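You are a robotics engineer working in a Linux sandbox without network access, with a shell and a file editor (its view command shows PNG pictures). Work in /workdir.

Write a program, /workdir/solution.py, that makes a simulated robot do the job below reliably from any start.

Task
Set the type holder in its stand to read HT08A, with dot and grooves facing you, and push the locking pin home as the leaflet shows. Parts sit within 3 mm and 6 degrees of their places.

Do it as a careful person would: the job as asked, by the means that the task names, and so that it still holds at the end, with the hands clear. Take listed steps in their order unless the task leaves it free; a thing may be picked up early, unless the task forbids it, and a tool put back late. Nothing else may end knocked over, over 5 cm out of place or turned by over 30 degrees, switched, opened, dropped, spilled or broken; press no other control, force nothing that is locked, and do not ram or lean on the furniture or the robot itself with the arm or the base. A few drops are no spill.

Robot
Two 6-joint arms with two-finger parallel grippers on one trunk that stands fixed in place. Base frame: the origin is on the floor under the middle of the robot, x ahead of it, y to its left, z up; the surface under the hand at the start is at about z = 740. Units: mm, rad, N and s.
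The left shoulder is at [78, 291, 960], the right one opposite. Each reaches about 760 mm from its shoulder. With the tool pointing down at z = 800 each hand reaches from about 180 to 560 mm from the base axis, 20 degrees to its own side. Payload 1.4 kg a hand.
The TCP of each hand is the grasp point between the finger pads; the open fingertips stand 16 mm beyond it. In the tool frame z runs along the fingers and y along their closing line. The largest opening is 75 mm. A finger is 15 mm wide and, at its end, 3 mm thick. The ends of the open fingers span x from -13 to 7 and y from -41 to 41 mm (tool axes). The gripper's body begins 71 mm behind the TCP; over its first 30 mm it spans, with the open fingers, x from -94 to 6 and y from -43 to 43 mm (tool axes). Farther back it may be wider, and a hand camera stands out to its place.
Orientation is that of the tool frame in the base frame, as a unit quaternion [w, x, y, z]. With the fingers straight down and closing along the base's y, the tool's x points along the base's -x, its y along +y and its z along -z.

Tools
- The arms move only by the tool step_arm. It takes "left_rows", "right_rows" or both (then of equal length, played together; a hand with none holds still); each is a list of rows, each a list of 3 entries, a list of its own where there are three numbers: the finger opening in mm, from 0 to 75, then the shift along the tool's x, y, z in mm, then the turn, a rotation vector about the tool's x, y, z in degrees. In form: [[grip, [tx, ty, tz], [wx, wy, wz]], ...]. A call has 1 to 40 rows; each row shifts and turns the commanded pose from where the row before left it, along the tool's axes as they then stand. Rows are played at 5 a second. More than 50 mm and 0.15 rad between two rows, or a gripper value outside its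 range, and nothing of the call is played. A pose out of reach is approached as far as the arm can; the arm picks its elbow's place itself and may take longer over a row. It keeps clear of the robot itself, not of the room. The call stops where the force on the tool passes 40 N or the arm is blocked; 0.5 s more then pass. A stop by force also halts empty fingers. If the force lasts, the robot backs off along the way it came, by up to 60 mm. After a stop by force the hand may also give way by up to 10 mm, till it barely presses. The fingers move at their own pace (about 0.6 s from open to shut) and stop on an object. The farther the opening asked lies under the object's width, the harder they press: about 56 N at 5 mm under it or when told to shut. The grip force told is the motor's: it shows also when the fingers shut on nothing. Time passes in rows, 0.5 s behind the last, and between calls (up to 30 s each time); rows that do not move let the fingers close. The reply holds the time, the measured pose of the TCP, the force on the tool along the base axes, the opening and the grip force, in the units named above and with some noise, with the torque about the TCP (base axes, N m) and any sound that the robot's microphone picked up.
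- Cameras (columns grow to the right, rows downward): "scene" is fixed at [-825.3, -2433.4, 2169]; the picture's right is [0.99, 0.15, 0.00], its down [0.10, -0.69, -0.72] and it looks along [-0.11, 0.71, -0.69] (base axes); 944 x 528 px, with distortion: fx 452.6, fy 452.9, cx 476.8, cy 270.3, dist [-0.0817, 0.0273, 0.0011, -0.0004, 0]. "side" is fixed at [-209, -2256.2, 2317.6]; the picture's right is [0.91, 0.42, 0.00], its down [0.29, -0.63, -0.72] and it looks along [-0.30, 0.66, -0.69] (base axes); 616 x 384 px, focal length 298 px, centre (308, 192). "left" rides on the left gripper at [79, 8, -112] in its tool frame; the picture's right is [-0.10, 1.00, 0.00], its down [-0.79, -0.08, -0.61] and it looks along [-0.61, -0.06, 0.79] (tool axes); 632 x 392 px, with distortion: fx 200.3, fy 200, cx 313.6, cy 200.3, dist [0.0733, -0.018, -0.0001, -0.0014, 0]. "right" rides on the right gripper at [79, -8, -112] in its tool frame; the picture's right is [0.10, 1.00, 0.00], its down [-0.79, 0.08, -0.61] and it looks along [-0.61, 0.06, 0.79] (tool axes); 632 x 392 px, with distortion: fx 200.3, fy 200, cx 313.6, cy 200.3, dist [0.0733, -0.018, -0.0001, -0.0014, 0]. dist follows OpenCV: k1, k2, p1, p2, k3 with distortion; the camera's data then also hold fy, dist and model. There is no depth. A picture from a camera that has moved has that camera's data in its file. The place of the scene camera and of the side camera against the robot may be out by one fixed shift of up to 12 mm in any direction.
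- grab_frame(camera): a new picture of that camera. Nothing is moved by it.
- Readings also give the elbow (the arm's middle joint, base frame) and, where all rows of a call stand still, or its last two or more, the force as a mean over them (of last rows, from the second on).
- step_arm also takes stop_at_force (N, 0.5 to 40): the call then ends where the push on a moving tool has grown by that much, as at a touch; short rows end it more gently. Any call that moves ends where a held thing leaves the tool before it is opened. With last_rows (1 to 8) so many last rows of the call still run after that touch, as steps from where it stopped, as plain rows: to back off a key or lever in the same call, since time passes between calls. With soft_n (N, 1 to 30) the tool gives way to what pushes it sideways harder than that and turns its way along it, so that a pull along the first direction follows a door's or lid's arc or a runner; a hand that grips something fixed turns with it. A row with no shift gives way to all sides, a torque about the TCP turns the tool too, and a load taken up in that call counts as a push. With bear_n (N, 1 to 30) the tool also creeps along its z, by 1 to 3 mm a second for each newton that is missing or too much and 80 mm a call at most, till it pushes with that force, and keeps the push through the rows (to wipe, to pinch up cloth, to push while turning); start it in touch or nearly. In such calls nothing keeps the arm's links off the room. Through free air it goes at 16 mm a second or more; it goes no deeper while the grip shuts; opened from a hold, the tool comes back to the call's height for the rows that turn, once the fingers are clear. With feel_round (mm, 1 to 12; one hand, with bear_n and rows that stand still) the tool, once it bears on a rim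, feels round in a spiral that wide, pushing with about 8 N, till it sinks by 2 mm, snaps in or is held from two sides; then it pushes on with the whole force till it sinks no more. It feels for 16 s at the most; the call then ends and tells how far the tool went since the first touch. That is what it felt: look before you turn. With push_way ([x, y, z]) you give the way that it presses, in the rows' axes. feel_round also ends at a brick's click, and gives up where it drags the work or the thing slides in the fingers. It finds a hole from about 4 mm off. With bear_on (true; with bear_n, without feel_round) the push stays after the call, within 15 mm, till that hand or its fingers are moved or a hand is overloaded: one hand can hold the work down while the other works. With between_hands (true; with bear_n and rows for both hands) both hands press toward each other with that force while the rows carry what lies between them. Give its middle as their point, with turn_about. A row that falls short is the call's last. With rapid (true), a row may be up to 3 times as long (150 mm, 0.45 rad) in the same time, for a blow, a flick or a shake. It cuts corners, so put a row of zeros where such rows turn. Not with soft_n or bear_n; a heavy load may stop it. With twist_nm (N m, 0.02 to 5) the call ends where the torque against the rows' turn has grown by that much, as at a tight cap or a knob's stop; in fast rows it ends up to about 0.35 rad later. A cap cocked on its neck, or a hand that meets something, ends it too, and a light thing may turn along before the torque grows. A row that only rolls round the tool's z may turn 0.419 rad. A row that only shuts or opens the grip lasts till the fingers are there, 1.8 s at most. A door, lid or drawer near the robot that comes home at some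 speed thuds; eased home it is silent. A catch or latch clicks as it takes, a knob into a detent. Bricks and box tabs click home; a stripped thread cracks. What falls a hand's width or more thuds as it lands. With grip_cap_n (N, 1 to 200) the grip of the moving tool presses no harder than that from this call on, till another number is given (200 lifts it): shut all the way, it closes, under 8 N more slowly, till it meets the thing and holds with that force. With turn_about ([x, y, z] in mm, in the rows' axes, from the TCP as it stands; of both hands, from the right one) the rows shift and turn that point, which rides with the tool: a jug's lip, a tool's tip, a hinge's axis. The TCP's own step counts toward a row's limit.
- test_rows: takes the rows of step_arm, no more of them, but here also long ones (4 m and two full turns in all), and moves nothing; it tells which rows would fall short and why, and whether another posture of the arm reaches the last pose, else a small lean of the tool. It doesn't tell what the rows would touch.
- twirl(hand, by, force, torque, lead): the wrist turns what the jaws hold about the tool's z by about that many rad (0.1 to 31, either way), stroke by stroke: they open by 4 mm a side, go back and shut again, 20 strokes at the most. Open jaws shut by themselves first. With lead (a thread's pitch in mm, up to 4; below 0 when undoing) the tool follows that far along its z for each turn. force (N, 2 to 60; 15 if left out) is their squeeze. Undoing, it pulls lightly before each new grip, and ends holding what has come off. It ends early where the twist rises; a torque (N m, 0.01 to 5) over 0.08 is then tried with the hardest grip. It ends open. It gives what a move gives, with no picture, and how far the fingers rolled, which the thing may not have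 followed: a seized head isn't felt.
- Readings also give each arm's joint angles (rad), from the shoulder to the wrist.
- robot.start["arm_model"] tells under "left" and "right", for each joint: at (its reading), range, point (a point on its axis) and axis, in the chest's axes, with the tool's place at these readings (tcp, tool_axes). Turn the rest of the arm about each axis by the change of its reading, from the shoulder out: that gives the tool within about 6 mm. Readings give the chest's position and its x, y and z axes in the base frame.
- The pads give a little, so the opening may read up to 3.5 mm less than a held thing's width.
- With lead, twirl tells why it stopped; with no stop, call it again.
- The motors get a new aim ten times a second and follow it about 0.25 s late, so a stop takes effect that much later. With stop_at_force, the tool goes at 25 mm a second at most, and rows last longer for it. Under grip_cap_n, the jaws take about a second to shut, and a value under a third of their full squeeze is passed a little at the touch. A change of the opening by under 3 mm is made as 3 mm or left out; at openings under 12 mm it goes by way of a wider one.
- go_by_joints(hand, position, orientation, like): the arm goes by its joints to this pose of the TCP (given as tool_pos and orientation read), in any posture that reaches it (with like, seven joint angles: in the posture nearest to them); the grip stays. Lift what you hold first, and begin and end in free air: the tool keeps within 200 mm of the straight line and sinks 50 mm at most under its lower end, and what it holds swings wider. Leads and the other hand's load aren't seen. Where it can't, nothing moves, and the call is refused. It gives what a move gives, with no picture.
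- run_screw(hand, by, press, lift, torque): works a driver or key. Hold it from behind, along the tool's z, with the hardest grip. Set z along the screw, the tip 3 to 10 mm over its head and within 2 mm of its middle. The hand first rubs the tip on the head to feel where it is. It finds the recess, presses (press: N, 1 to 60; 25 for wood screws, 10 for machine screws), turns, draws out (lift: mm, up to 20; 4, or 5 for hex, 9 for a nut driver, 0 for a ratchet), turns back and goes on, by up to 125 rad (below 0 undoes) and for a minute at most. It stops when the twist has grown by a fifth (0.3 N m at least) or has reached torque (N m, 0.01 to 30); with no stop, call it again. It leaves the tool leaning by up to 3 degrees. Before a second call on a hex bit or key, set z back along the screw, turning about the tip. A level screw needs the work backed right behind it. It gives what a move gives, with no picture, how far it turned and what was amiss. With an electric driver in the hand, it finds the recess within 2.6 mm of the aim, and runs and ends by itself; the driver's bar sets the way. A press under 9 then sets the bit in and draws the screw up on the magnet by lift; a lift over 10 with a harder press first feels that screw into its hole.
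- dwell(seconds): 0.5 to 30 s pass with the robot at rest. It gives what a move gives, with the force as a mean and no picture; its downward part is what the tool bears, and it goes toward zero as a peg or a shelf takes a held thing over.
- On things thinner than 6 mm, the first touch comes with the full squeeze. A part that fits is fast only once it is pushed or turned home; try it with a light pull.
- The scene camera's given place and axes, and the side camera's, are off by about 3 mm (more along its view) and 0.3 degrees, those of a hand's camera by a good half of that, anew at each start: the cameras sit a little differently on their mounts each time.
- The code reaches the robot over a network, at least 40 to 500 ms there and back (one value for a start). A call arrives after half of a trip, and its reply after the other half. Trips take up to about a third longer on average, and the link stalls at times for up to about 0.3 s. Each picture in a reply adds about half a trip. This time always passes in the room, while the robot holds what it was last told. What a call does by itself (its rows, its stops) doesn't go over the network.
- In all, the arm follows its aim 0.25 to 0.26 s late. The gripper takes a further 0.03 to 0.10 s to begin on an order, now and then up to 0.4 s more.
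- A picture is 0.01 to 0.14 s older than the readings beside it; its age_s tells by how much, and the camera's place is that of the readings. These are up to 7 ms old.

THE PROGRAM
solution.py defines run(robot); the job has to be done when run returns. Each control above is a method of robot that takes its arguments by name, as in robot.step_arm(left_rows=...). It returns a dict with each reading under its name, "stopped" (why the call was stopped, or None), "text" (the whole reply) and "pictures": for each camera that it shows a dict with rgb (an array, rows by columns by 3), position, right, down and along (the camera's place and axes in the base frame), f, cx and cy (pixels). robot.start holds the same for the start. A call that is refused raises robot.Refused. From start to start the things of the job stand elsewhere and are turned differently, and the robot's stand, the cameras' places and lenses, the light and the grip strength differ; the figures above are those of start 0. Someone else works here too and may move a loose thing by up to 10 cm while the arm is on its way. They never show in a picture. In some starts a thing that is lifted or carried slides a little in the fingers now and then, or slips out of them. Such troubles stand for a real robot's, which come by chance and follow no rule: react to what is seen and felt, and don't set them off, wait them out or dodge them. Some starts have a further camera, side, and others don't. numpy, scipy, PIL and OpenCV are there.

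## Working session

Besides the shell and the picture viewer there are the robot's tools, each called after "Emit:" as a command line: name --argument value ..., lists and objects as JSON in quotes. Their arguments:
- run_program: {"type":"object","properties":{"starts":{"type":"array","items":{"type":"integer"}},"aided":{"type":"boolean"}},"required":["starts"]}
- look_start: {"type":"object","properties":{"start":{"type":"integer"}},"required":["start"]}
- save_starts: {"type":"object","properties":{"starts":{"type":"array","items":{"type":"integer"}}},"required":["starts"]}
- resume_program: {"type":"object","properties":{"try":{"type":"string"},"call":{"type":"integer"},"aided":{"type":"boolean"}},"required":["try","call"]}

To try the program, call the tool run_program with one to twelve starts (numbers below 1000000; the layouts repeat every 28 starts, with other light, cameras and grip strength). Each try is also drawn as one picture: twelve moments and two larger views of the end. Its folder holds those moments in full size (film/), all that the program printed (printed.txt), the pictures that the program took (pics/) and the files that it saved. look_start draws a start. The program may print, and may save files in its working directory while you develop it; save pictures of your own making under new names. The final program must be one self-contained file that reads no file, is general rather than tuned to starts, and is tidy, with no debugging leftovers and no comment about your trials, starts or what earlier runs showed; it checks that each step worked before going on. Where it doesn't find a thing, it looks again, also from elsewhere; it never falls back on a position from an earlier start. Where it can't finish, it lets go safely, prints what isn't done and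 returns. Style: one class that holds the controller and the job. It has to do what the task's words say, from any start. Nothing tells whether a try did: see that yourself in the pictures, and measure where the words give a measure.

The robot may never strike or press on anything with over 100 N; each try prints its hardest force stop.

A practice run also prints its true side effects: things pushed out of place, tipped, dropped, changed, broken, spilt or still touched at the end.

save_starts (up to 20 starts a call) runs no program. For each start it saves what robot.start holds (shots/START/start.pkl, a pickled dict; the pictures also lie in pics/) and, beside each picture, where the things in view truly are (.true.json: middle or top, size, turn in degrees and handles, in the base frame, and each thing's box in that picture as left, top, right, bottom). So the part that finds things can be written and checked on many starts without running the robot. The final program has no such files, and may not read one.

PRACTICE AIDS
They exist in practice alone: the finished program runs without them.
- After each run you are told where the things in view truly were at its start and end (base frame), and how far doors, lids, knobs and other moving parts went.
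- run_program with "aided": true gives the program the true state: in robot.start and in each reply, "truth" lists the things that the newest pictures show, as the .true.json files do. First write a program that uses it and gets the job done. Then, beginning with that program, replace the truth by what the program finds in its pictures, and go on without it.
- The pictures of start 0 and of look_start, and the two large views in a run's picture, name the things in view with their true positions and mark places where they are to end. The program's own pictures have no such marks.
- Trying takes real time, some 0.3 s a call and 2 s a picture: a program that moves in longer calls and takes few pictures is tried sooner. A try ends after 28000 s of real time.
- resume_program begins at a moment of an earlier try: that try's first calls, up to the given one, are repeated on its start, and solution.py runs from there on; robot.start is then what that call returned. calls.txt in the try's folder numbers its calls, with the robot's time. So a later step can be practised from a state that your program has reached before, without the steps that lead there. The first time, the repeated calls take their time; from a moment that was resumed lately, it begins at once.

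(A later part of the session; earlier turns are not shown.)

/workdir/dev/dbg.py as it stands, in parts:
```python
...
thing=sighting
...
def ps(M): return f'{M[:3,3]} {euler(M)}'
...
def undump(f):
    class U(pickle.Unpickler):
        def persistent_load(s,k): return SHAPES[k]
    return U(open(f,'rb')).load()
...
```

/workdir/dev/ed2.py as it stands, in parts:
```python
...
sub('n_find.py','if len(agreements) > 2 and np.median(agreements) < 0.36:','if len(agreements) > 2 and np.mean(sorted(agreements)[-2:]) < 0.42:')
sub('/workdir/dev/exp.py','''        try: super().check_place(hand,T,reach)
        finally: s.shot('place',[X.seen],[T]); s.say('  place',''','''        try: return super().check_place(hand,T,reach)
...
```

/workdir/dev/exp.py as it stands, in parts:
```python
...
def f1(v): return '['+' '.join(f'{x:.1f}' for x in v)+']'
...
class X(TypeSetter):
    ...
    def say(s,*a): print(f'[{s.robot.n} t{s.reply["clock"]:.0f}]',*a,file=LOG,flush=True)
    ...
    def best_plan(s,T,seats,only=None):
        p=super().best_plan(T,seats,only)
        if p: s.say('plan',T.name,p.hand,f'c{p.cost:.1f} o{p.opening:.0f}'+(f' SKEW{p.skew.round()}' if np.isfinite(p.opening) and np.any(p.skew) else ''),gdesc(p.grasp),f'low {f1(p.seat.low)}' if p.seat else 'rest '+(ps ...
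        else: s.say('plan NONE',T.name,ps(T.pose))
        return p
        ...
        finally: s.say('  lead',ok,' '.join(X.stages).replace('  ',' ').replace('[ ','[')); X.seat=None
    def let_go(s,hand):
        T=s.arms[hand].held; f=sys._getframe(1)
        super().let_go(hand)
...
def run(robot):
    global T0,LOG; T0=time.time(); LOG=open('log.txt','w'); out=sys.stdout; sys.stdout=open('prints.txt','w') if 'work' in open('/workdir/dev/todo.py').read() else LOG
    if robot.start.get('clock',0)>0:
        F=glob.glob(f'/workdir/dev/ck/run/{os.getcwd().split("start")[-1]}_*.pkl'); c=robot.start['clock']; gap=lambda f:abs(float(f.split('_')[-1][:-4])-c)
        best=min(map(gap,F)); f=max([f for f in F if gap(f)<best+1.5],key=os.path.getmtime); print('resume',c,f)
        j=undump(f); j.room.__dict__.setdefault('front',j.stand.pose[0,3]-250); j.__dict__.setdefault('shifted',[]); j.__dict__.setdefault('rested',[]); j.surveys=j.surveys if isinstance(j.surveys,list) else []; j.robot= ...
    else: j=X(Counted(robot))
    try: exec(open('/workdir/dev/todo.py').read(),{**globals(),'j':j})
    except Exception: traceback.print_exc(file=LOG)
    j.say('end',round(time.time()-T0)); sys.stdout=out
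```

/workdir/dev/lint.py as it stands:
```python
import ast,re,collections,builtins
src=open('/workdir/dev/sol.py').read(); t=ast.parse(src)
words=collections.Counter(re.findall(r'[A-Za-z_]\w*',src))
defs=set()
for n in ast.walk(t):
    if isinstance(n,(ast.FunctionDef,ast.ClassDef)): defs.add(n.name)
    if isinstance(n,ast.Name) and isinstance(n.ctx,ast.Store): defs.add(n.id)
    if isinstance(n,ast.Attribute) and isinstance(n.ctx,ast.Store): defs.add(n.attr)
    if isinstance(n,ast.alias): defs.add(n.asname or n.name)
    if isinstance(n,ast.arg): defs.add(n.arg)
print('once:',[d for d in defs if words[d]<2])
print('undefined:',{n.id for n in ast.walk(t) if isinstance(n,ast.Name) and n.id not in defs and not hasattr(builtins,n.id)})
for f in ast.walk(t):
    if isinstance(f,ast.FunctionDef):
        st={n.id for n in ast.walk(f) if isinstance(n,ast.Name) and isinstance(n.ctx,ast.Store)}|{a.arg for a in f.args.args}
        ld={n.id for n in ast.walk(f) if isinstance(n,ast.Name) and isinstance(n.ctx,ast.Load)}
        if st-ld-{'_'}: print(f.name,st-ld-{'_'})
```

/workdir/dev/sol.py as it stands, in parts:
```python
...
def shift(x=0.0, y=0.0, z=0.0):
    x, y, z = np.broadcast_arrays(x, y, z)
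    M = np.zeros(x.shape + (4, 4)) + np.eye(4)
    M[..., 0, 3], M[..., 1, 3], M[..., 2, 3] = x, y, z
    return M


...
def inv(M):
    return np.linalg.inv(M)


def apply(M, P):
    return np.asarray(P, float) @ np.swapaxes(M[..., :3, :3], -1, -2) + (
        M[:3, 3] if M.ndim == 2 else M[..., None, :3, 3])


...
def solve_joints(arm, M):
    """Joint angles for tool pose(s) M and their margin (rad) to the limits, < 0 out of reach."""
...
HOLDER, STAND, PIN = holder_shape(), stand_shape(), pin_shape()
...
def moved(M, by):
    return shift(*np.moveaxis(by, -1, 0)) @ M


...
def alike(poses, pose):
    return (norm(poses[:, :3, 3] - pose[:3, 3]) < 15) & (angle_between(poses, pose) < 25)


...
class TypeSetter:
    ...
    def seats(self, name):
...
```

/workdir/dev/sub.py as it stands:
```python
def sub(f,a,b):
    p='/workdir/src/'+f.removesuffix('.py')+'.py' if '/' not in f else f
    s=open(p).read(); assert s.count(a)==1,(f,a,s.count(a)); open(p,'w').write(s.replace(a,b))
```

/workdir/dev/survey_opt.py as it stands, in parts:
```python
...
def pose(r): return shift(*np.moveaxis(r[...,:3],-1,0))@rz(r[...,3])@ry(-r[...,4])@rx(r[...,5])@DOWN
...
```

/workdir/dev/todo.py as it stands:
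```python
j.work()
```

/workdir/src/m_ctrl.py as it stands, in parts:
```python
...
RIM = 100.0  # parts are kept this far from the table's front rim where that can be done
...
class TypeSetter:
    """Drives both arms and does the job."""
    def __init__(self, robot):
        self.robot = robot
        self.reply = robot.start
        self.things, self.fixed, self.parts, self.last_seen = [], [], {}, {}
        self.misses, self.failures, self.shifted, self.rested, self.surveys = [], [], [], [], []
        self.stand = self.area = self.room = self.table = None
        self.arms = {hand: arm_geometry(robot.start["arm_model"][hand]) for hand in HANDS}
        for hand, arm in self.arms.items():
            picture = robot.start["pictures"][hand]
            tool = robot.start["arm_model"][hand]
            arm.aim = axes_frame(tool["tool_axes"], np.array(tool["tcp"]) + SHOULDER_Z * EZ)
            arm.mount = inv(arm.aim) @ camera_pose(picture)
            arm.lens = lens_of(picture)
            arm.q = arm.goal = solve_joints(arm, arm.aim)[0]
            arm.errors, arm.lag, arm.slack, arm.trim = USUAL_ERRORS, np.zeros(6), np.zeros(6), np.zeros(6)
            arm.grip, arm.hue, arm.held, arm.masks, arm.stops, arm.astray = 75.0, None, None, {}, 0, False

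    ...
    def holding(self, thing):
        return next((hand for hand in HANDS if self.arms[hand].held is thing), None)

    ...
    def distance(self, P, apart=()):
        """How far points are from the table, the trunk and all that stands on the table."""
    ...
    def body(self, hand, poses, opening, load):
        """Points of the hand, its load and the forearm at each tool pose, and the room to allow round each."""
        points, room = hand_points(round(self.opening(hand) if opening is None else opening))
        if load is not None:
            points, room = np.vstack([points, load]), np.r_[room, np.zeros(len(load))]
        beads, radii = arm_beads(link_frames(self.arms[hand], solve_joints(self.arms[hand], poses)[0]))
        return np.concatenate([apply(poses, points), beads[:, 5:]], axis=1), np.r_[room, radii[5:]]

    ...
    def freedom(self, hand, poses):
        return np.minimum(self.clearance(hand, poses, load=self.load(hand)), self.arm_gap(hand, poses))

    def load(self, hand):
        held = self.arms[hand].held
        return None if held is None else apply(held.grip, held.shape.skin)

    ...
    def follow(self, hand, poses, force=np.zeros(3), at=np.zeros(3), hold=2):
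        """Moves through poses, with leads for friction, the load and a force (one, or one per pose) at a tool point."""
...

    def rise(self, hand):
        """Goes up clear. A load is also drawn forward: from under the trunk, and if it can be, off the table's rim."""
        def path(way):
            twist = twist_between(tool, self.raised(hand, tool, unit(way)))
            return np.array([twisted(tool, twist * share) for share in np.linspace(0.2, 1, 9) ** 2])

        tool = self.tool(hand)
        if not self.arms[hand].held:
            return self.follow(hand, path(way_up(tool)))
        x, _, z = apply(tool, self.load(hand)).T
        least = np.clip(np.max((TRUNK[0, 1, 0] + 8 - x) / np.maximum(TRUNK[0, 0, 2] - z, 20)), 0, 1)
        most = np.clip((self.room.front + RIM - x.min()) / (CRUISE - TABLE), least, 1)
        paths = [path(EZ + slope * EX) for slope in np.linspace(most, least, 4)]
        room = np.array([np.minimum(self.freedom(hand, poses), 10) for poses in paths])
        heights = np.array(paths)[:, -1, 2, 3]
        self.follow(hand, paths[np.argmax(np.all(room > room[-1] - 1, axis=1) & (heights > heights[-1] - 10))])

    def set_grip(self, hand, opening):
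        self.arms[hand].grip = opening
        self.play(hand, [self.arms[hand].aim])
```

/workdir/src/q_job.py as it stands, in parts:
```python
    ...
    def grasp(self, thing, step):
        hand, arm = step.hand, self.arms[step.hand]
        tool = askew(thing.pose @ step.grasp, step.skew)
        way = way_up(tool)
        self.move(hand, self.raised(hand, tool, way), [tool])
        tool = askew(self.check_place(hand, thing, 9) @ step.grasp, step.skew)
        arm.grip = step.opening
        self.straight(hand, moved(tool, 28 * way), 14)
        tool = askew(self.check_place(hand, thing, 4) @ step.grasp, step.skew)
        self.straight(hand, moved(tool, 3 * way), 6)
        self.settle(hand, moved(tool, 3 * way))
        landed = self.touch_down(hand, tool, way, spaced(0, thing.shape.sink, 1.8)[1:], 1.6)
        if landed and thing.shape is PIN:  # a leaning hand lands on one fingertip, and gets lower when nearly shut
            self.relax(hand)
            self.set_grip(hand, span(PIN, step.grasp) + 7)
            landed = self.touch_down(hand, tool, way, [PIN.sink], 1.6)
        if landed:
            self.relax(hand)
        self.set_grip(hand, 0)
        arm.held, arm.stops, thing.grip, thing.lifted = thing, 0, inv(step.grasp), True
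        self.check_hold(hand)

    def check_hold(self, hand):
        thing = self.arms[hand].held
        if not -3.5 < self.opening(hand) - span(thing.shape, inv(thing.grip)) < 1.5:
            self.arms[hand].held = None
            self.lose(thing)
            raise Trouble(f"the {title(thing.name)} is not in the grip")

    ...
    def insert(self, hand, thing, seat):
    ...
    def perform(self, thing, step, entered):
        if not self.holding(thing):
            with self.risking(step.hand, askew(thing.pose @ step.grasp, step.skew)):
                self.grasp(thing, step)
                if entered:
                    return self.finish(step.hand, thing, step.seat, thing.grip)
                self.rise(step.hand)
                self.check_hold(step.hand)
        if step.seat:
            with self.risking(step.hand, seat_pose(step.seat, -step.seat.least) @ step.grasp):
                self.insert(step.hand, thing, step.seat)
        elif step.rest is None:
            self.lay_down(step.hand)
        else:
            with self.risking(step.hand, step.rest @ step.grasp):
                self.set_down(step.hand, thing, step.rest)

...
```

```bash
cd /workdir && cat src/p_plan.py; grep -n "sink" src/*.py
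```

```text
    # ------------------------------------------------------------ planning

    def effort(self, hand, tools, lift=35, held=False):
        """A quick guess of how awkward it is to come down to each tool pose; inf where it can't be done.

        Here and below, a grip that is held and measured needs less to spare than one that is only planned."""
        tilt, held = np.degrees(np.arccos(np.clip(-tools[:, 2, 2], -1, 1))), np.broadcast_to(held, len(tools))
        costs, some = np.full(len(tools), np.inf), np.flatnonzero(tilt < 62 + 6 * held)
        corners = apply(shift(z=2 * held[some]) @ tools[some], HAND_CORNERS)
        inside = (corners[..., 2] - CORNER_ROOM > TABLE - 1) & (corners[..., 1] < self.room.wall - 12)
        some = some[inside.all(axis=1)]
        margin = solve_joints(self.arms[hand], np.array([tools[some], shift(z=lift) @ tools[some]]))[1].min(axis=0)
        margin = np.maximum(margin + 0.05 * held[some], 0.08)
        costs[some] = np.where(margin > 0.08, (tilt[some] / 35) ** 2 + (0.2 / margin) ** 2, np.inf)
        failures = sum(alike(tools, failed) for side, failed in self.failures if side == hand)
        across = np.maximum(tools[:, 1, 3] * (1 if hand == "right" else -1) - 150, 0) / 40
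        return costs + across + 2.0 * failures ** 2

    def access(self, hand, thing, pose, grasps, skews=np.zeros(3), held=False, barred=np.inf):
        """The cost of each grasp of a thing at a pose, and the opening to come with."""
        tools, widths, held = askew(pose @ grasps, skews), span(thing.shape, grasps), np.broadcast_to(held, len(grasps))
        yaw, lean, _ = np.abs(skews).T
        efforts = self.effort(hand, tools, held=held) + 0.125 * yaw + 0.2 * lean
        efforts[(yaw + lean > 0) & (widths > ENDWISE)] = np.inf
        widths = widths + 3 * np.round((yaw * (0.26 + 0.02 * widths) + 0.15 * lean) / 3)
        costs, openings = np.full(len(grasps), np.inf), np.zeros(len(grasps))
        for width, (play, price) in product(np.unique(widths[np.isfinite(efforts)]), ((16, 0), (8, 1.5))):
            opening = round(min(width + play, 75))
            some = np.flatnonzero((widths == width) & (costs > efforts + price + 1))
            way = moved(tools[some], np.array([0, 12, 30])[:, None, None] * way_up(tools[some])).reshape(-1, 4, 4)
            room = self.clearance(hand, way, opening, apart=[thing])
            if thing.shape is HOLDER:
                P = apply(inv(pose) @ way, hand_points(opening)[0][::3])
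                room[box_distance(P, HOLDER.boxes).min(axis=1) < 3] = -9
            cost = efforts[some] + price + crowding(room.reshape(3, -1).min(axis=0) + 2 * held[some], barred)
            openings[some[cost < costs[some]]] = opening
            costs[some] = np.minimum(costs[some], cost)
        return costs, openings

    def skewed_access(self, hand, thing, rounds):
        """As access, with the best skew for each grasp that so many rounds of a random search find."""
        grasps, random = thing.shape.grasps, np.random.default_rng(len(self.failures))
        stubby = thing.shape is PIN or thing.shape is TYPE and abs(thing.pose[2, 2]) > 0.7
        widths = span(thing.shape, grasps)[:, None]
        limits = np.minimum(SKEW, np.select([widths == CORNERWISE, stubby & (widths > 5)], [5, JAMMING], 90))
        costs, openings, skews = np.full(len(grasps), np.inf), np.zeros(len(grasps)), np.zeros((len(grasps), 3))
        for k in range(rounds + 1):
            some = np.arange(len(grasps)) if k < 5 else np.argsort(costs + thing.shape.costs)[:20].repeat(8)
            tries = limits[some] * random.uniform(-1, 1, (len(some), 3)) * (k > 0)
            tries = tries if k < 5 else np.clip(skews[some] + 0.75 ** (k - 2) * tries, -limits[some], limits[some])
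            found = self.access(hand, thing, thing.pose, grasps[some], tries, barred=99)
            for i, angles, cost, opening in zip(some, tries, *found):
                if cost < costs[i]:
                    costs[i], openings[i], skews[i] = cost, opening, angles
        return np.where(costs < 99, costs, np.inf), openings, skews

    def seating(self, hand, thing, seat, grasps, held=False):
        """The cost of seating a part with each grasp."""
        if hand not in seat.hands:
            return np.full(len(grasps), np.inf)
        stages = [seat_pose(seat, height, 0, share * seat.lean) for height, share
                  in ((seat.hover, 1), (-1, 1), (-3, 0.5), (2, 0), (-seat.least, 0), (-seat.depth, 0))]
        costs = seat.cost + np.max([self.effort(hand, stage @ grasps, 0, held) for stage in stages[:-1]], axis=0)
        costs[span(thing.shape, grasps) != thing.shape.size[1]] = np.inf
        some = np.flatnonzero(np.isfinite(costs))
        room = np.min([[self.clearance(hand, stage @ grasps[some], thing.shape.size[1] + play, apart=[thing])
                        for stage in stages] for play in (-1, 4)], axis=0)
        costs[some] += crowding(np.min(room[:-1], axis=0) + 1.5 * np.broadcast_to(held, len(grasps))[some])
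        costs[some] += room[-1] < 1.5
        return costs

    def table_room(self, P, thing):
        """How far the spots under points are from the table's rim and from all that stands on it but the thing."""
        return at_voxels(self.room.table[..., None], P) * self.distance(P * [1, 1, 0] + (TABLE + 7) * EZ, [thing])

    def open_places(self, thing):
        """Frames on open parts of the table, and the cost of taking a part to each."""
        spots, radii = lattice(range(240, 600, 20), range(-200, 400, 20), [TABLE]), np.arange(0, 105, 8)
        free = np.all(self.table_room(spots[:, None, None] + radii[:, None, None] * SPOKES, thing) > 6, axis=2)
        free = radii[np.cumprod(free, axis=1).sum(axis=1) - 1] * free[:, 0]
        to_stand = norm(spots - self.stand.pose[:3, 3])
        costs = (120 / (free + 1.0) + norm(spots - thing.pose[:3, 3]) / 400 + to_stand / 600
                 + np.maximum(self.room.front + RIM - spots[:, 0], 0) / 25
                 + 9 * (free < min(thing.shape.reach, 30) + 10) + 9 * (to_stand < 110))
        places = distinct(shift(*spots.T), -costs, 10, np.zeros((1, 3)), 60)
        return places, costs[cKDTree(spots).query(places[:, :3, 3])[1]]

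    def resting_places(self, thing):
        """Poses in which a part could stand on open parts of the table, and their costs."""
        rests = [(place @ rz(yaw) @ rest, near + cost * (1 if thing.sure else 5))
                 for place, near in zip(*self.open_places(thing)) if near < 9
                 for rest, cost in thing.shape.rests for yaw in range(0, 360, 45)]
        poses, costs = np.array([pose for pose, _ in rests]).reshape(-1, 4, 4), np.array([cost for _, cost in rests])
        P = apply(poses, thing.shape.skin[::4])
        costs += sum(3.0 * alike(poses, rest) for name, rest in self.rested if name == thing.name)
        fits = np.all(self.table_room(P[:, :, None] + 14 * SPOKES[::4], thing) > 6, axis=(1, 2))
        return poses[fits], costs[fits]

    def plan(self, thing, seats, only, rounds):
        """The next carry of a part, or None: to its "seat", else to a "rest" where it can be gripped anew.

        only may name one of the two. Without seats any rest will do, and failing that the part is laid down anyhow."""
        grasps, weak, bearer = thing.shape.grasps, thing.shape.costs, self.holding(thing)
        if bearer:
            grasps, weak = np.concatenate([grasps, [inv(thing.grip)]]), np.r_[weak, np.inf]
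            start, openings, skews = np.full((3, 2, len(grasps)), np.inf)
            start[HANDS.index(bearer), -1] = 0
        else:
            start, openings, skews = map(np.array, zip(*[self.skewed_access(hand, thing, rounds) for hand in HANDS]))
            start += weak
        if not np.isfinite(start).any():
            return None

        def carry(costs, **goal):
            side, k = np.unravel_index(costs.argmin(), costs.shape)[-2:]
            return Record(hand=HANDS[side], grasp=grasps[k], opening=openings[side, k], skew=skews[side, k],
                          cost=costs.min(), **goal)

        direct, finish, held = None, None, np.isinf(weak)
        if seats:
            ways = np.array([[self.seating(hand, thing, seat, grasps, held) for hand in HANDS] for seat in seats])
            finish, k = ways.min(axis=0), np.min(start + ways, axis=(1, 2)).argmin()
            if only != "rest" and np.isfinite(start + ways[k]).any():
                direct = carry(start + ways[k], seat=seats[k])
            if only == "seat" or direct and direct.cost < finish.min() + REGRASP:
                return direct
        rests, prices = self.resting_places(thing)
        efforts = np.array([[self.effort(hand, rest @ grasps, held=held) for hand in HANDS] for rest in rests])
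        efforts, checked = efforts + crowding(16), np.zeros(len(rests), bool)
        while len(rests):
            doubts = np.where(checked, 0, 0.3 * checked.sum() if checked.sum() < 48 else np.inf)
            costs, chain = cheapest_chain(start, efforts, prices + doubts, weak, finish)
            if not costs.min() < (direct.cost if direct else np.inf):
                break
            if checked[chain].all():
                return carry(costs, seat=None, rest=rests[chain[0]])
            k = chain[checked[chain].argmin()]
            efforts[k], checked[k] = [self.access(hand, thing, rests[k], grasps, held=held)[0] for hand in HANDS], True
        return direct if seats else carry(start + 99, seat=None, rest=None)
src/g_hold.py:39:def equip(shape, size, weight, centre, sink, holds, rests):
src/g_hold.py:42:    sink is how far the fingers go beyond a grasp to be sure of its depth."""
src/g_hold.py:43:    shape.size, shape.weight, shape.centre, shape.sink = np.array(size), weight, np.array(centre, float), sink
src/q_job.py:28:        landed = self.touch_down(hand, tool, way, spaced(0, thing.shape.sink, 1.8)[1:], 1.6)
src/q_job.py:32:            landed = self.touch_down(hand, tool, way, [PIN.sink], 1.6)
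```

```bash
cd /workdir && grep -n "def alike" -A6 src/*.py; grep -n "def moved" -A6 src/a_geom.py; grep -n "def spaced" -A4 src/a_geom.py; sed -n 1,75p src/g_hold.py
```

```text
src/g_hold.py:137:def alike(poses, pose):
src/g_hold.py-138-    return (norm(poses[:, :3, 3] - pose[:3, 3]) < 15) & (angle_between(poses, pose) < 25)
src/g_hold.py-139-
src/g_hold.py-140-
src/g_hold.py-141-def cheapest_chain(start, efforts, prices, weak, finish):
src/g_hold.py-142-    """The costs of the best way over one to three rests, and those rests.
src/g_hold.py-143-


# ---------------------------------------------------------------- ways to hold and seat the parts

PAD = 10.0  # from the TCP to the middle of a fingertip's pad
ENDWISE = 40.0  # a grip that is wider holds a type by its ends
CORNERWISE = 19.0  # the width of a type that is held by two opposite edges
SKEW = np.array([40.0, 18.0, 5.0])  # degrees: how far a grasp may be turned, leant and pitched
JAMMING = 22.0  # degrees: turned by much more, a standing type or the pin's head jams between the fingers
REGRASP = 5.0  # the cost of setting a part down to grip it anew
PIN_ROLLS = (rx((-20, 0, 20))[:, None] @ rz((0, 180))).reshape(-1, 4, 4)
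CORNER_TURNS = (TYPE_TURNS[:, None] @ rz((33, 45, 57))).reshape(-1, 4, 4)
ALL_ROUND, FROM_ABOVE = range(-180, 180, 10), range(110, 251, 10)
HAND_CORNERS, CORNER_ROOM = (values[ConvexHull(hand_points(26)[0]).vertices] for values in hand_points(26))
PAD_POINTS = np.array([(x, 0, z) for z in range(14, -14, -2) for x in range(6, -34, -2)
                       if x > np.interp(-z, -FINGER[:, 0], FINGER[:, 1])], float)


def slides(across, along):
    """The ways in which a part may shift and turn between the fingers."""
    x, z, pitch = lattice(across, along, range(-33, 34, 3)).T
    return shift(x, 0, z + PAD) @ ry(pitch) @ shift(z=-PAD)


def grasps_on(box, turns, across, along, pitches, weight, centre):
    """Tool poses that pinch a box along the y axis of each turn, and what each costs for a weak hold."""
    x, z, pitch = lattice(across, along, pitches).T
    tools = (shift(*box.mean(axis=0)) @ turns[:, None] @ shift(x, 0, z) @ ry(pitch) @ shift(z=-PAD)).reshape(-1, 4, 4)
    touching = box_distance(apply(tools, PAD_POINTS), box[None]) < 0
    enough = touching.sum(axis=1) > 1.15 * min(np.min(box[1] - box[0]), 14)
    tools, touching = tools[enough], touching[enough]
    share = touching / touching.sum(axis=1, keepdims=True)
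    middle = share @ PAD_POINTS
    patch = np.sum(share * norm(PAD_POINTS - middle[:, None]), axis=1)
    lever = norm((apply(inv(tools), [centre])[:, 0] - middle)[:, ::2])
    return tools, (10 + 0.15 * weight * lever) / patch + 0.1 * np.abs(middle[:, 0] + 2)


def equip(shape, size, weight, centre, sink, holds, rests):
    """Adds to a shape its grasps and its poses of rest on a table, with their costs.

    sink is how far the fingers go beyond a grasp to be sure of its depth."""
    shape.size, shape.weight, shape.centre, shape.sink = np.array(size), weight, np.array(centre, float), sink
    shape.reach = norm(shape.skin - centre).max()
    shape.grasps, shape.costs = map(np.concatenate, zip(*[grasps_on(*hold, weight, centre) for hold in holds]))
    shape.rests = [(shift(z=-apply(turn, shape.skin)[:, 2].min()) @ turn @ shift(*-shape.centre * [1, 1, 0]), cost)
                   for turn, cost in rests]


def span(shape, grasps):
    """The width of a part between the fingers."""
    by_shaft = (shape is PIN) & (grasps[..., 0, 3] + PAD * grasps[..., 0, 2] < -8)
    closing = np.abs(grasps[..., :3, 1])
    by_edges = (shape is TYPE) & (closing.max(axis=-1) < np.cos(np.radians(JAMMING)))
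    return np.select([by_shaft, by_edges], [5.0, CORNERWISE], shape.size[closing.argmax(axis=-1)])


equip(TYPE, 2 * TYPE_HALF, 0.6, (0, 0, 0), 1.0,
      [(TYPE.boxes[0], rz((0, 90, 180, 270)), (-3, 0, 3), (-18, -10, 0, 6, 11, 15, 18), ALL_ROUND),
       (TYPE.boxes[0], rx((-90, 90)), (-2, 2), (-2, 2), ALL_ROUND),
       (TYPE.boxes[0], CORNER_TURNS, (0, 3), (6, 13), (165, 180, 195))],
      [(rx(0), 0), (rx(90), 2), (rx(-90), 2), (ry(90), 2), (ry(-90), 2)])
equip(HOLDER, 2 * HEAD_HALF, 4.6, (0, 0, -21), 1.0,
      [(HOLDER.boxes[0], rz((0, 180)), (-30, -15, 0, 15, 30), (-5, 0, 4), ALL_ROUND),
       (HOLDER.boxes[0], rx((-90, 90)), (-36, -28, -20, 20, 28, 36), (-6, 0, 6), ALL_ROUND)],
      [(rx(0), 0.5), (ry(90), 1), (ry(-90), 1)])
equip(PIN, (18, 14, 14), 0.4, (-12, 0, 0), 3.5,
      [(PIN.boxes[1], PIN_ROLLS, (-3, 0, 3), (0, 2, 4), FROM_ABOVE),
       (PIN.boxes[1] + [(0, 0, 0), (0, 0, 3)], rz((-90, 90)), (-3, 0, 3), (5, 6.5), FROM_ABOVE),
       (np.array([(-90, -2.5, -2.5), (-4, 2.5, 2.5)]), PIN_ROLLS, range(-30, 31, 15), (3.5, 5), FROM_ABOVE)],
      [(ry(-2.9), 0)])
TYPE.slides = slides(range(-20, 21, 2), range(-20, 31, 2))
HOLDER.slides = slides(range(-48, 49, 3), range(-30, 34, 3))
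PIN.slides = slides([0], (-3, 0, 3))
TYPE.costs += 3.0 * (span(TYPE, TYPE.grasps) > ENDWISE) + 9.0 * (span(TYPE, TYPE.grasps) == CORNERWISE)
```

```bash
cd /workdir && python3 - <<'E'
import sys
sys.path.insert(0,'dev')
from sub import sub
sub('src/m_ctrl.py','''        self.misses, self.failures, self.shifted, self.rested, self.surveys = [], [], [], [], []
''','''        self.misses, self.failures, self.shifted, self.taken, self.rested, self.surveys = [], [], [], [], [], []
''')
sub('src/p_plan.py','''        grasps, weak, bearer = thing.shape.grasps, thing.shape.costs, self.holding(thing)
''','''        grasps, bearer = thing.shape.grasps, self.holding(thing)
        repeats = sum(alike(grasps, grasp) for name, grasp in self.taken if name == thing.name)
        weak = thing.shape.costs + repeats ** 2  # a grasp that has to be made again and again isn't working
''')
sub('src/q_job.py','''        self.set_grip(hand, 0)
        arm.held''','''        self.set_grip(hand, 0)
        self.taken.append((thing.name, step.grasp))
        arm.held''')
sub('src/q_job.py','''                self.rise(step.hand)
                self.check_hold(step.hand)
''','''                self.draw_in(step.hand)
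                self.rise(step.hand)
                self.check_hold(step.hand)
''')
sub('src/m_ctrl.py','''    def rise(self, hand):
''','''    def draw_in(self, hand):
        """Takes a load away from the table's front rim, low over the table, as far as there is room."""
        tool = shift(z=10) @ self.tool(hand)
        steps = np.arange(0, self.room.front + RIM - apply(tool, self.load(hand))[:, 0].min(), 11)
        if len(steps) < 3:
            return
        paths = [moved(tool, np.outer(steps, (1, aside, 0))) for aside in (0, -0.4, 0.4, -0.8, 0.8)]
        room = np.array([self.freedom(hand, poses) for poses in paths])
        free = (room > np.clip(room[0, 0] - 0.5, 3, 7)) & (solve_joints(self.arms[hand], np.array(paths))[1] > 0.03)
        counts = np.cumprod(free, axis=1).sum(axis=1)
        if counts.max() > 2:
            self.follow(hand, [tool, *paths[counts.argmax()][:counts.max()]], hold=0)

    def rise(self, hand):
''')
sub('dev/exp.py',"j.__dict__.setdefault('shifted',[]);","j.__dict__.setdefault('shifted',[]); j.__dict__.setdefault('taken',[]);")
sub('dev/exp.py',"    def let_go(s,hand):","""    def draw_in(s,hand):
        t=s.tool(hand); n=s.robot.n; super().draw_in(hand)
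        if s.robot.n>n or apply(t,s.load(hand))[:,0].min()<s.room.front+50: s.say('  DRAW',f1(t[:3,3]),f1(s.tool(hand)[:3,3]-t[:3,3]),f'front {s.room.front:.0f}',s.reply[hand+'_ft_force'])
    def let_go(s,hand):""")
E
grep -n "thing.name\b.*=\|\.name = \|name=" src/*.py | grep -v "==" | head; awk 'length>120' src/*.py; python3 dev/build.py; python3 dev/lint.py
```

```text
src/d_shape.py:57:def sighting(shape, pose, name=None):
src/d_shape.py:59:    return Record(shape=shape, pose=pose, name=name, sure=False, inspected=False, lifted=False,
src/e_room.py:272:    holder.name = "holder"
src/f_read.py:98:    thing.pose, thing.name, thing.evidence = thing.pose @ TYPE_TURNS[turn], LETTERS[letter], scores.max()
src/n_find.py:134:            self.parts[thing.name] = thing
src/q_job.py:49:            self.last_seen[thing.name if thing.sure else None] = thing.pose[:3, 3]
once: ['UNSEEN', 'run']
undefined: {'trouble', 'mishap'}
```

Emit:
resume_program --try "125_start161" --call 126

```text
start 161: the program ran to its end; ended at 1054 s after 395 calls; force stops 0; side effects: none; picture: runs/126_start161/film.png
truly, at the start (base frame, mm): type holder middle [469.0, 91.0, 773.0], turned -108.0 degrees; figure eight type middle [244.0, -30.0, 761.0], turned 129.0 degrees; letter a type middle [401.0, 105.0, 769.0], turned -122.0 degrees; letter h type middle [188.0, 67.0, 761.0], turned 175.0 degrees; figure zero type middle [317.0, 291.0, 761.0], turned 89.0 degrees; letter t type middle [476.0, 294.0, 761.0], turned -64.0 degrees; locking pin middle [198.0, 152.0, 745.0], turned 106.0 degrees; large collet middle [265.0, -395.0, 760.0], turned -90.0 degrees; small collet middle [265.0, -330.0, 760.0], turned -90.0 degrees; chuck body middle [355.0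, -268.0, 779.0], turned -90.0 degrees; medium collet middle [265.0, -265.0, 760.0], turned -90.0 degrees; knurled nut middle [270.0, -475.0, 752.0], turned -90.0 degrees; chuck body middle [425.0, -268.0, 779.0], turned -90.0 degrees; chuck block middle [425.0, -268.0, 755.0], turned -90.0 degrees; letter v type middle [267.0, 169.0, 767.0], turned -90.0 degrees; chuck body middle [495.0, -268.0, 779.0], turned -90.0 degrees
truly, at the end (base frame, mm): type holder middle [420.0, 51.0, 784.0], turned -90.0 degrees; figure eight type middle [420.0, 33.0, 818.0], turned -90.0 degrees; letter a type middle [421.0, 16.0, 818.0], turned -90.0 degrees; letter h type middle [420.0, 85.0, 818.0], turned -90.0 degrees; figure zero type middle [420.0, 51.0, 818.0], turned -90.0 degrees; letter t type middle [420.0, 68.0, 818.0], turned -91.0 degrees; locking pin middle [413.0, 39.0, 805.0], turned -90.0 degrees; large collet middle [265.0, -395.0, 760.0], turned -90.0 degrees; small collet middle [265.0, -330.0, 760.0], turned -90.0 degrees; chuck body middle [355.0, -268.0, 779.0], turned -90.0 degrees; medium collet middle [265.0, -265.0, 760.0], turned -90.0 degrees; chuck body middle [425.0, -268.0, 779.0], turned -90.0 degrees; knurled nut middle [270.0, -475.0, 752.0], turned -90.0 degrees; chuck block middle [425.0, -268.0, 755.0], turned -90.0 degrees; chuck body middle [495.0, -268.0, 779.0], turned -90.0 degrees; holder block middle [450.0, 200.0, 759.0], turned -90.0 degrees
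```

```bash
cd /workdir && ./L 161 'plan|!!|find|DRAW|LEAN|inspect' 126 | cut -c1-190 | head -40
```

```text
runs/126_start161
[126 t266] plan H left c7.0 o30 [-3.  0. 15.] x[ 0.9 -0.   0.3] z[ 0.3 -0.  -0.9] low [7.0 7.0 0.0]
[139 t294]   DRAW [181.4 64.4 785.1] [43.8 -20.3 10.5] front 160 [-1.9, 2.2, 1.3]
[169 t349] plan T left c4.4 o30 [3. 0. 6.] x[-1.  0.  0.] z[-0.  0. -1.] low [7.0 -7.0 0.0]
[207 t421] plan 0 left c4.5 o30 [ 3.  0. 11.] x[-1.   0.  -0.2] z[ 0.2  0.  -1. ] low [7.0 -7.0 0.0]
[248 t503] plan 8 right c7.9 o30 [ 3. -0. 11.] x[ 1. -0.  0.] z[ 0. -0. -1.] low [7.0 -7.0 0.0]
[262 t536]   DRAW [230.0 -28.4 781.8] [33.0 1.5 10.4] front 160 [-2.4, -2.8, 0.2]
[294 t592] plan A right c5.4 o30 [ 3. -0. 18.] x[ 0.9 -0.  -0.3] z[-0.3  0.  -0.9] low [7.0 7.0 0.0]
[335 t669] plan pin left c35.4 o27 SKEW[14. -2.  2.] [-32.    -1.71   4.7 ] x[ 1. -0. -0.] z[-0.   0.3 -0.9] rest [ 491.53 -108.47  747.66] [   0.    -2.9 -135. ]
[349 t712]   DRAW [188.0 153.2 758.2] [0.0 0.0 0.0] front 160 [-1.1, 1.3, 2.6]
[350 t715] !! the left arm stopped short: stopped in row 9 (left hand): the held thing left the tool; the commanded pose is now the measured one
[354 t721]   !! renew True [0.0 0.0 0.0 0.0 0.0 0.0]
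[366 t746]   find pin False unread 0
[422 t858]   find pin [198.36 143.04 749.3 ] [  0.35  11.89 146.03] unread 0
[422 t858] plan pin right c32.9 o21 [-32.  -0.   5.] x[ 1.  -0.   0.2] z[ 0.2 -0.  -1. ] rest [ 411.53 -111.53  747.66] [  0.   -2.9 135. ]
[439 t896]   DRAW [220.7 126.9 765.3] [0.0 0.0 0.0] front 160 [-1.1, -4.0, 3.1]
[458 t930] plan pin right c9.1 o30 [12. -0.  4.] x[ 0.9 -0.  -0.5] z[-0.5  0.  -0.9] low [0.0 0.0 0.0]
```

Emit:
run_program --starts '[167,189,146,110]'

```text
start 167: the program ran to its end; ended at 1126 s after 520 calls; force stops 0; side effects: none; picture: runs/127_start167/film.png
truly, at the start (base frame, mm): type holder middle [349.0, 41.0, 773.0], turned -112.0 degrees; figure eight type middle [633.0, 109.0, 761.0], turned -109.0 degrees; letter a type middle [525.0, 182.0, 761.0], turned 95.0 degrees; letter h type middle [344.0, -57.0, 761.0], turned -154.0 degrees; figure zero type middle [402.0, -46.0, 761.0], turned 108.0 degrees; letter t type middle [413.0, -126.0, 761.0], turned 26.0 degrees; locking pin middle [494.0, -160.0, 745.0], turned 26.0 degrees; letter v type middle [417.0, 169.0, 767.0], turned -90.0 degrees; letter x type middle [417.0, 77.0, 767.0], turned -90.0 degrees; large collet middle [415.0, -395.0, 760.0], turned -90.0 degrees; letter m type middle [463.0, 123.0, 767.0], turned -90.0 degrees; knurled nut middle [420.0, -475.0, 752.0], turned -90.0 degrees; type block middle [440.0, 100.0, 748.0], turned -90.0 degrees; small collet middle [415.0, -330.0, 760.0], turned -90.0 degrees; medium collet middle [415.0, -265.0, 760.0], turned -90.0 degrees; chuck body middle [505.0, -268.0, 779.0], turned -90.0 degrees
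truly, at the end (base frame, mm): type holder middle [570.0, 51.0, 784.0], turned -91.0 degrees; figure eight type middle [569.0, 34.0, 818.0], turned -91.0 degrees; letter a type middle [570.0, 17.0, 818.0], turned -90.0 degrees; letter h type middle [570.0, 85.0, 818.0], turned -91.0 degrees; figure zero type middle [570.0, 51.0, 818.0], turned -91.0 degrees; letter t type middle [570.0, 68.0, 818.0], turned -91.0 degrees; locking pin middle [562.0, 40.0, 805.0], turned -90.0 degrees; large collet middle [415.0, -395.0, 760.0], turned -90.0 degrees; small collet middle [415.0, -330.0, 760.0], turned -90.0 degrees; medium collet middle [415.0, -265.0, 760.0], turned -90.0 degrees; knurled nut middle [420.0, -475.0, 752.0], turned -90.0 degrees; chuck body middle [505.0, -268.0, 779.0], turned -90.0 degrees; letter v type middle [417.0, 169.0, 767.0], turned -90.0 degrees; chuck body middle [575.0, -268.0, 779.0], turned -90.0 degrees; letter m type middle [463.0, 123.0, 767.0], turned -90.0 degrees; chuck block middle [575.0, -268.0, 755.0], turned -90.0 degrees

start 189: the program ran to its end; ended at 1173 s after 488 calls; force stops 0; side effects: none; picture: runs/127_start189/film.png
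truly, at the start (base frame, mm): type holder middle [469.0, 91.0, 773.0], turned -108.0 degrees; figure eight type middle [244.0, -30.0, 761.0], turned 129.0 degrees; letter a type middle [401.0, 105.0, 769.0], turned -122.0 degrees; letter h type middle [188.0, 67.0, 761.0], turned 175.0 degrees; figure zero type middle [317.0, 291.0, 761.0], turned 89.0 degrees; letter t type middle [476.0, 294.0, 761.0], turned -64.0 degrees; locking pin middle [198.0, 152.0, 745.0], turned 106.0 degrees; letter x type middle [267.0, 77.0, 767.0], turned -90.0 degrees; pin rest middle [300.0, -95.0, 752.0], turned -90.0 degrees; letter m type middle [313.0, 123.0, 767.0], turned -90.0 degrees; type block middle [290.0, 100.0, 748.0], turned -90.0 degrees; letter v type middle [267.0, 169.0, 767.0], turned -90.0 degrees; holder block middle [450.0, 200.0, 759.0], turned -90.0 degrees; medium collet middle [265.0, -265.0, 760.0], turned -90.0 degrees; chuck body middle [355.0, -268.0, 779.0], turned -90.0 degrees; chuck body middle [425.0, -268.0, 779.0], turned -90.0 degrees
truly, at the end (base frame, mm): type holder middle [420.0, 51.0, 784.0], turned -90.0 degrees; figure eight type middle [420.0, 34.0, 818.0], turned -90.0 degrees; letter a type middle [420.0, 16.0, 818.0], turned -90.0 degrees; letter h type middle [420.0, 84.0, 818.0], turned -90.0 degrees; figure zero type middle [420.0, 51.0, 818.0], turned -90.0 degrees; letter t type middle [420.0, 67.0, 818.0], turned -90.0 degrees; locking pin middle [413.0, 39.0, 805.0], turned -90.0 degrees; large collet middle [265.0, -395.0, 760.0], turned -90.0 degrees; small collet middle [265.0, -330.0, 760.0], turned -90.0 degrees; chuck body middle [355.0, -268.0, 779.0], turned -90.0 degrees; medium collet middle [265.0,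 -265.0, 760.0], turned -90.0 degrees; chuck body middle [425.0, -268.0, 779.0], turned -90.0 degrees; knurled nut middle [270.0, -475.0, 752.0], turned -90.0 degrees; chuck block middle [425.0, -268.0, 755.0], turned -90.0 degrees; chuck body middle [495.0, -268.0, 779.0], turned -90.0 degrees; holder block middle [450.0, 200.0, 759.0], turned -90.0 degrees

start 146: the program ran to its end; ended at 1124 s after 535 calls; force stops 0; side effects: none; picture: runs/127_start146/film.png
truly, at the start (base frame, mm): type holder middle [499.0, 287.0, 773.0], turned -123.0 degrees; figure eight type middle [327.0, -25.0, 761.0], turned -159.0 degrees; letter a type middle [433.0, 144.0, 747.0], turned -177.0 degrees; letter h type middle [201.0, -5.0, 761.0], turned 40.0 degrees; figure zero type middle [380.0, -48.0, 761.0], turned 103.0 degrees; letter t type middle [520.0, -16.0, 761.0], turned 25.0 degrees; locking pin middle [369.0, 150.0, 745.0], turned 78.0 degrees; large collet middle [265.0, -395.0, 760.0], turned -90.0 degrees; letter v type middle [267.0, 169.0, 767.0], turned -90.0 degrees; small collet middle [265.0, -330.0, 760.0], turned -90.0 degrees; letter m type middle [313.0, 123.0, 767.0], turned -90.0 degrees; knurled nut middle [270.0, -475.0, 752.0], turned -90.0 degrees; chuck body middle [355.0, -268.0, 779.0], turned -90.0 degrees; medium collet middle [265.0, -265.0, 760.0], turned -90.0 degrees; letter x type middle [267.0, 77.0, 767.0], turned -90.0 degrees; type block middle [290.0, 100.0, 748.0], turned -90.0 degrees
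truly, at the end (base frame, mm): type holder middle [420.0, 51.0, 784.0], turned -90.0 degrees; figure eight type middle [420.0, 34.0, 818.0], turned -90.0 degrees; letter a type middle [420.0, 17.0, 818.0], turned -90.0 degrees; letter h type middle [420.0, 85.0, 818.0], turned -91.0 degrees; figure zero type middle [420.0, 50.0, 818.0], turned -89.0 degrees; letter t type middle [420.0, 68.0, 818.0], turned -91.0 degrees; locking pin middle [413.0, 39.0, 805.0], turned -91.0 degrees; large collet middle [265.0, -395.0, 760.0], turned -90.0 degrees; small collet middle [265.0, -330.0, 760.0], turned -90.0 degrees; chuck body middle [355.0, -268.0, 779.0], turned -90.0 degrees; medium collet middle [265.0, -265.0, 760.0], turned -90.0 degrees; knurled nut middle [270.0, -475.0, 752.0], turned -90.0 degrees; chuck body middle [425.0, -268.0, 779.0], turned -90.0 degrees; letter v type middle [267.0, 169.0, 767.0], turned -90.0 degrees; chuck block middle [425.0, -268.0, 755.0], turned -90.0 degrees; chuck body middle [495.0, -268.0, 779.0], turned -90.0 degrees

start 110: the program ran to its end; ended at 714 s after 389 calls; force stops 0; side effects: none; picture: runs/127_start110/film.png
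truly, at the start (base frame, mm): type holder middle [400.0, 300.0, 773.0], turned -164.0 degrees; figure eight type middle [275.0, -57.0, 761.0], turned -56.0 degrees; letter a type middle [262.0, 70.0, 761.0], turned -83.0 degrees; letter h type middle [406.0, 217.0, 761.0], turned -168.0 degrees; figure zero type middle [346.0, -44.0, 761.0], turned 99.0 degrees; letter t type middle [318.0, -164.0, 761.0], turned -82.0 degrees; locking pin middle [429.0, -91.0, 745.0], turned -39.0 degrees; letter v type middle [317.0, 169.0, 767.0], turned -90.0 degrees; letter m type middle [363.0, 123.0, 767.0], turned -90.0 degrees; pin rest middle [388.0, -161.0, 752.0], turned -120.0 degrees; letter x type middle [317.0, 77.0, 767.0], turned -90.0 degrees; type block middle [340.0, 100.0, 748.0], turned -90.0 degrees; medium collet middle [315.0, -265.0, 760.0], turned -90.0 degrees; chuck body middle [405.0, -268.0, 779.0], turned -90.0 degrees; holder block middle [500.0, 200.0, 759.0], turned -90.0 degrees; chuck body middle [475.0, -268.0, 779.0], turned -90.0 degrees
truly, at the end (base frame, mm): type holder middle [470.0, 51.0, 784.0], turned -89.0 degrees; figure eight type middle [470.0, 33.0, 818.0], turned -89.0 degrees; letter a type middle [470.0, 17.0, 818.0], turned -89.0 degrees; letter h type middle [469.0, 85.0, 818.0], turned -89.0 degrees; figure zero type middle [470.0, 51.0, 818.0], turned -90.0 degrees; letter t type middle [470.0, 67.0, 818.0], turned -89.0 degrees; locking pin middle [463.0, 39.0, 805.0], turned -90.0 degrees; large collet middle [315.0, -395.0, 760.0], turned -90.0 degrees; small collet middle [315.0, -330.0, 760.0], turned -90.0 degrees; medium collet middle [315.0, -265.0, 760.0], turned -90.0 degrees; chuck body middle [405.0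, -268.0, 779.0], turned -90.0 degrees; knurled nut middle [320.0, -475.0, 752.0], turned -90.0 degrees; chuck body middle [475.0, -268.0, 779.0], turned -90.0 degrees; chuck block middle [475.0, -268.0, 755.0], turned -90.0 degrees; letter m type middle [363.0, 123.0, 767.0], turned -90.0 degrees; chuck body middle [545.0, -268.0, 779.0], turned -90.0 degrees
```

```bash
cd /workdir && ./E 167 189 146 110; for s in 167 189 146 110; do echo == $s; ./L $s '!!|LEAN|DRAW' 127 | cut -c1-160; done; ./L 167 plan 127 | cut -c1-150
```

```text
167: 1 The holder reads HT08A and is locked.; 0 exc
189: 1 The holder reads HT08A and is locked.;1 the left arm stopped short: out of reach;1 the type A is not where it was; 0 exc
146: 1 The holder reads HT08A and is locked.;1 the left arm stopped short: out of reach;1 the type A is not where it was; 0 exc
110: 1 The holder reads HT08A and is locked.; 0 exc
== 167
runs/127_start167
[75 t182]   DRAW [342.4 38.4 803.3] [19.8 -2.1 10.4] front 296 [-3.9, 0.9, -2.3]
[124 t285]   DRAW [330.6 -56.7 779.1] [54.0 -48.5 11.0] front 296 [-3.4, 4.6, 1.2]
[468 t1017]   DRAW [426.5 -181.1 756.8] [39.8 5.2 8.6] front 296 [-14.4, -4.5, 29.5]
== 189
runs/127_start189
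[68 t178] !! the type A is not where it was
[122 t302]   DRAW [182.1 64.0 783.9] [44.4 -21.1 8.8] front 160 [-1.8, 2.6, 0.6]
[235 t568]   DRAW [230.1 -28.2 779.5] [31.6 -0.2 10.0] front 160 [-2.0, -1.2, -0.4]
[387 t942] !! the left arm stopped short: out of reach
[391 t964]   !! renew True [-0.2 0.8 0.9 0.3 0.1 -0.1]
[406 t988]   DRAW [188.6 153.7 758.6] [0.0 0.0 0.0] front 160 [-0.4, 0.4, 0.5]
== 146
runs/127_start146
[129 t279] !! the left arm stopped short: out of reach
[133 t295]   !! renew True [-0.5 -0.2 0.5 0.1 0.0 -0.1]
[141 t305]   DRAW [206.3 -2.7 779.6] [65.4 -2.0 9.0] front 172 [-3.0, 1.9, -0.8]
[320 t657] !! the type A is not where it was
== 110
runs/127_start110
[225 t434]   DRAW [261.3 -52.4 780.8] [34.5 -1.9 10.5] front 188 [-2.3, 4.2, 0.1]
[339 t625]   DRAW [318.5 -96.9 758.6] [43.4 2.7 11.8] front 188 [-4.0, -2.3, 0.1]
runs/127_start167
[62 t130] plan holder left c6.9 o43 [ 0.   0.  -9.5] x[ 0.9 -0.   0.5] z[ 0.5 -0.  -0.9] low [-0.0 -9.0 -0.0]
[111 t260] plan H left c5.1 o30 [-0. -3. 11.] x[-0.  -0.9 -0.3] z[ 0.   0.3 -0.9] low [7.0 -7.0 0.0]
[131 t304] plan H left c13.7 oinf [-0.33 -4.62  6.95] x[ 0.  -1.  -0.3] z[-0.   0.3 -1. ] rest [500.  240.  761.5] [  0.   0. -90.]
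[146 t335] plan H left c5.1 o30 [ 3. -0. 11.] x[ 0.9 -0.   0.3] z[ 0.3 -0.  -0.9] low [7.0 -7.0 0.0]
[187 t420] plan T left c19.7 o30 [0. 0. 0.] x[ 0.   0.9 -0.3] z[-0.  -0.3 -0.9] rest [480.  300.  761.5] [ 0.  0. 90.]
[217 t481] plan T left c8.8 o30 [ 3. -0. 18.] x[ 0.9 -0.   0.5] z[ 0.5 -0.  -0.9] low [7.0 -7.0 0.0]
[255 t565] plan 0 left c18.9 o30 [0. 0. 0.] x[ 0.   1.  -0.2] z[-0.  -0.2 -1. ] rest [480.  300.  761.5] [ 0.  0. 90.]
[281 t619] plan 0 left c9.0 o30 [ 3. -0. 18.] x[ 0.9 -0.   0.5] z[ 0.5 -0.  -0.9] low [7.0 -7.0 0.0]
[319 t704] plan 8 left c16.0 o42 SKEW[22. -9.  0.] [ 0.  0. 18.] x[-0.6  0.  -0.8] z[ 0.8  0.  -0.6] low [7.0 -7.0 0.0]
[362 t799] plan A left c19.0 o30 [0. 0. 0.] x[ 0.   1.  -0.2] z[-0.  -0.2 -1. ] rest [480.  300.  761.5] [ 0.  0. 90.]
[387 t850] plan A left c9.6 o30 [ 0.  0. 18.] x[ 0.9 -0.   0.5] z[ 0.5 -0.  -0.9] low [7.0 -7.0 0.0]
[422 t933] plan pin right c20.7 o30 [6. 0. 4.] x[-1.   0.  -0.2] z[ 0.2  0.  -1. ] rest [ 411.98 -180.    747.66] [ 0.  -2.9  0. ]
[455 t994] plan pin right c8.0 o30 [12.  0.  2.] x[-0.9  0.   0.3] z[-0.3  0.  -0.9] low [0.0 0.0 0.0]
```

```bash
cd /workdir && ./L 167 '.' 127 | sed -n '/^\[455 /,/^\[49/p' | cut -c1-200 | head -16; ls dev/ck/run | grep '^167_' | tail -3; cat > dev/tmp1.py <<'E'
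from dbg import *
import exp
from exp import X
f=sorted(glob.glob('dev/ck/run/167_99*.pkl'))[0]
j=undump(f); T=j.parts['pin']; print(ps(T.pose))
p=TypeSetter.best_plan(j,T,j.seats('pin'),None)
tool=T.pose@p.grasp; print(p.hand,ps(tool))
h=p.hand
for dx in (0,20,40,44):
    t=shift(dx,0,10)@tool
    q,m=solve_joints(j.arms[h],t)
    P,room=j.body(h,t[None],12,apply(inv(p.grasp),PIN.skin))
    d=(j.distance(P,[T])-room)[0]; k=np.argsort(d)[:3]
    print(dx,np.degrees(q),m,d[k],P[0,k].round().tolist(), 'beads',d[np.flatnonzero(room>15)].round())
for t in j.things: print(t.name,ps(t.pose))
E
python3 dev/tmp1.py
```

```text
[455 t994] == CK pin
[455 t994] plan pin right c8.0 o30 [12.  0.  2.] x[-0.9  0.   0.3] z[-0.3  0.  -0.9] low [0.0 0.0 0.0]
[457 t998]   place [0.3 0.0 1.6 -0.0 -0.1 -0.0] a0.70 n130 [-0.9 -1.2 0.1 0.0 0.1 -0.5]
[459 t1001]   place [0.4 0.1 1.5 0.0 0.0 0.1] a0.70 n130 [-0.1 -0.1 -0.1 -0.0 -0.1 0.1]
[463 t1009]   down True -1.4 [6.2, 2.2, 4.9]
[466 t1014]   down False -2.0 [-5.1, -1.4, 4.2]
[468 t1017]   DRAW [426.5 -181.1 756.8] [39.8 5.2 8.6] front 296 [-14.4, -4.5, 29.5]
[478 t1037]   grip w12.6 a0.72 anch 0.46 0.57 0.72 slip [0.1 -0.6 -0.3 0.0 1.0 -0.0] corr [0.9 -0.4 -2.3 0.0 -0.1 -0.1]
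[485 t1053]   grip w12.6 a0.60 anch 0.39 0.66 0.63 slip [1.5 0.4 -0.0 -0.0 -0.2 0.1] corr [-0.0 -1.4 -2.2 0.1 -0.0 0.3]
[487 t1061]     probe -1.0 0.0 straight [-0.8 -0.7 2.1] [-5.2, -2.0, -0.2]
[488 t1062]     probe -1.0 0.0 settle [-0.8 -0.2 2.3] [-6.9, -0.8, 0.0]
[489 t1064]     probe -1.0 0.0 settle [1.6 -1.6 6.2] [6.8, 1.4, -1.6]
[490 t1065]     probe -1.0 0.0 settle [-0.2 0.7 6.1] [6.9, 2.0, -1.7]
167_849.8.pkl
167_933.0.pkl
167_993.6.pkl
[ 411.98 -180.    747.66] [ 0.  -2.9  0. ]
right [ 426.81 -180.    759.82] [180.  -17.1 180. ]
0 [14.7  64.27 46.11 86.2  -4.28 14.08] 0.33810949856071626 [13.61 13.61 13.67] [[322.0, -178.0, 751.0], [322.0, -182.0, 751.0], [412.0, -173.0, 751.0]] beads [125. 113. 102.  91.  84.  92. 105.  75.  85.]
20 [14.11 70.57 33.44 92.6  -4.11 13.51] 0.2262682704176231 [13.61 13.61 13.67] [[342.0, -182.0, 751.0], [342.0, -178.0, 751.0], [432.0, -180.0, 751.0]] beads [120. 108. 100.  84.  81.  92. 105.  76.  84.]
40 [ 13.56  81.63  11.02 104.    -3.95  12.98] -0.05915369664295547 [13.61 13.61 13.67] [[362.0, -182.0, 751.0], [362.0, -178.0, 751.0], [452.0, -187.0, 751.0]] beads [115. 103.  92.  78.  80.  94. 107.  77.  82.]
44 [ 13.46  87.04   0.   109.62  -3.92  12.88] -0.2514682206551946 [13.61 13.61 13.67] [[366.0, -182.0, 751.0], [366.0, -178.0, 751.0], [456.0, -187.0, 751.0]] beads [115. 103.  91.  77.  80.  94. 107.  77.  81.]
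None [562.24  37.68 740.05] [ -0.24   0.15 -91.6 ]
None [433.44  90.85 738.47] [  0.05   0.08 -91.23]
holder [562.74  37.76 816.19] [  1.11   0.26 -91.49]
None [595.85 187.52 739.71] [  0.07   0.24 -91.17]
pin [ 411.98 -180.    747.66] [ 0.  -2.9  0. ]
V [412.09 160.75 765.89] [  0.61  -0.2  -92.16]
M [457.   113.92 765.97] [ -0.39   0.18 -91.04]
H [563.45  71.74 818.92] [  0.72  -0.66 -91.67]
T [563.44  54.95 818.79] [ -0.49   0.5  -90.48]
A [562.41   3.34 818.12] [  0.71   1.14 -90.46]
0 [562.8   38.09 818.12] [ -0.46   0.44 -91.49]
X [409.99  68.69 766.59] [ -0.12  -0.44 -88.9 ]
8 [562.55  20.56 818.45] [ -0.     0.24 -91.23]
```

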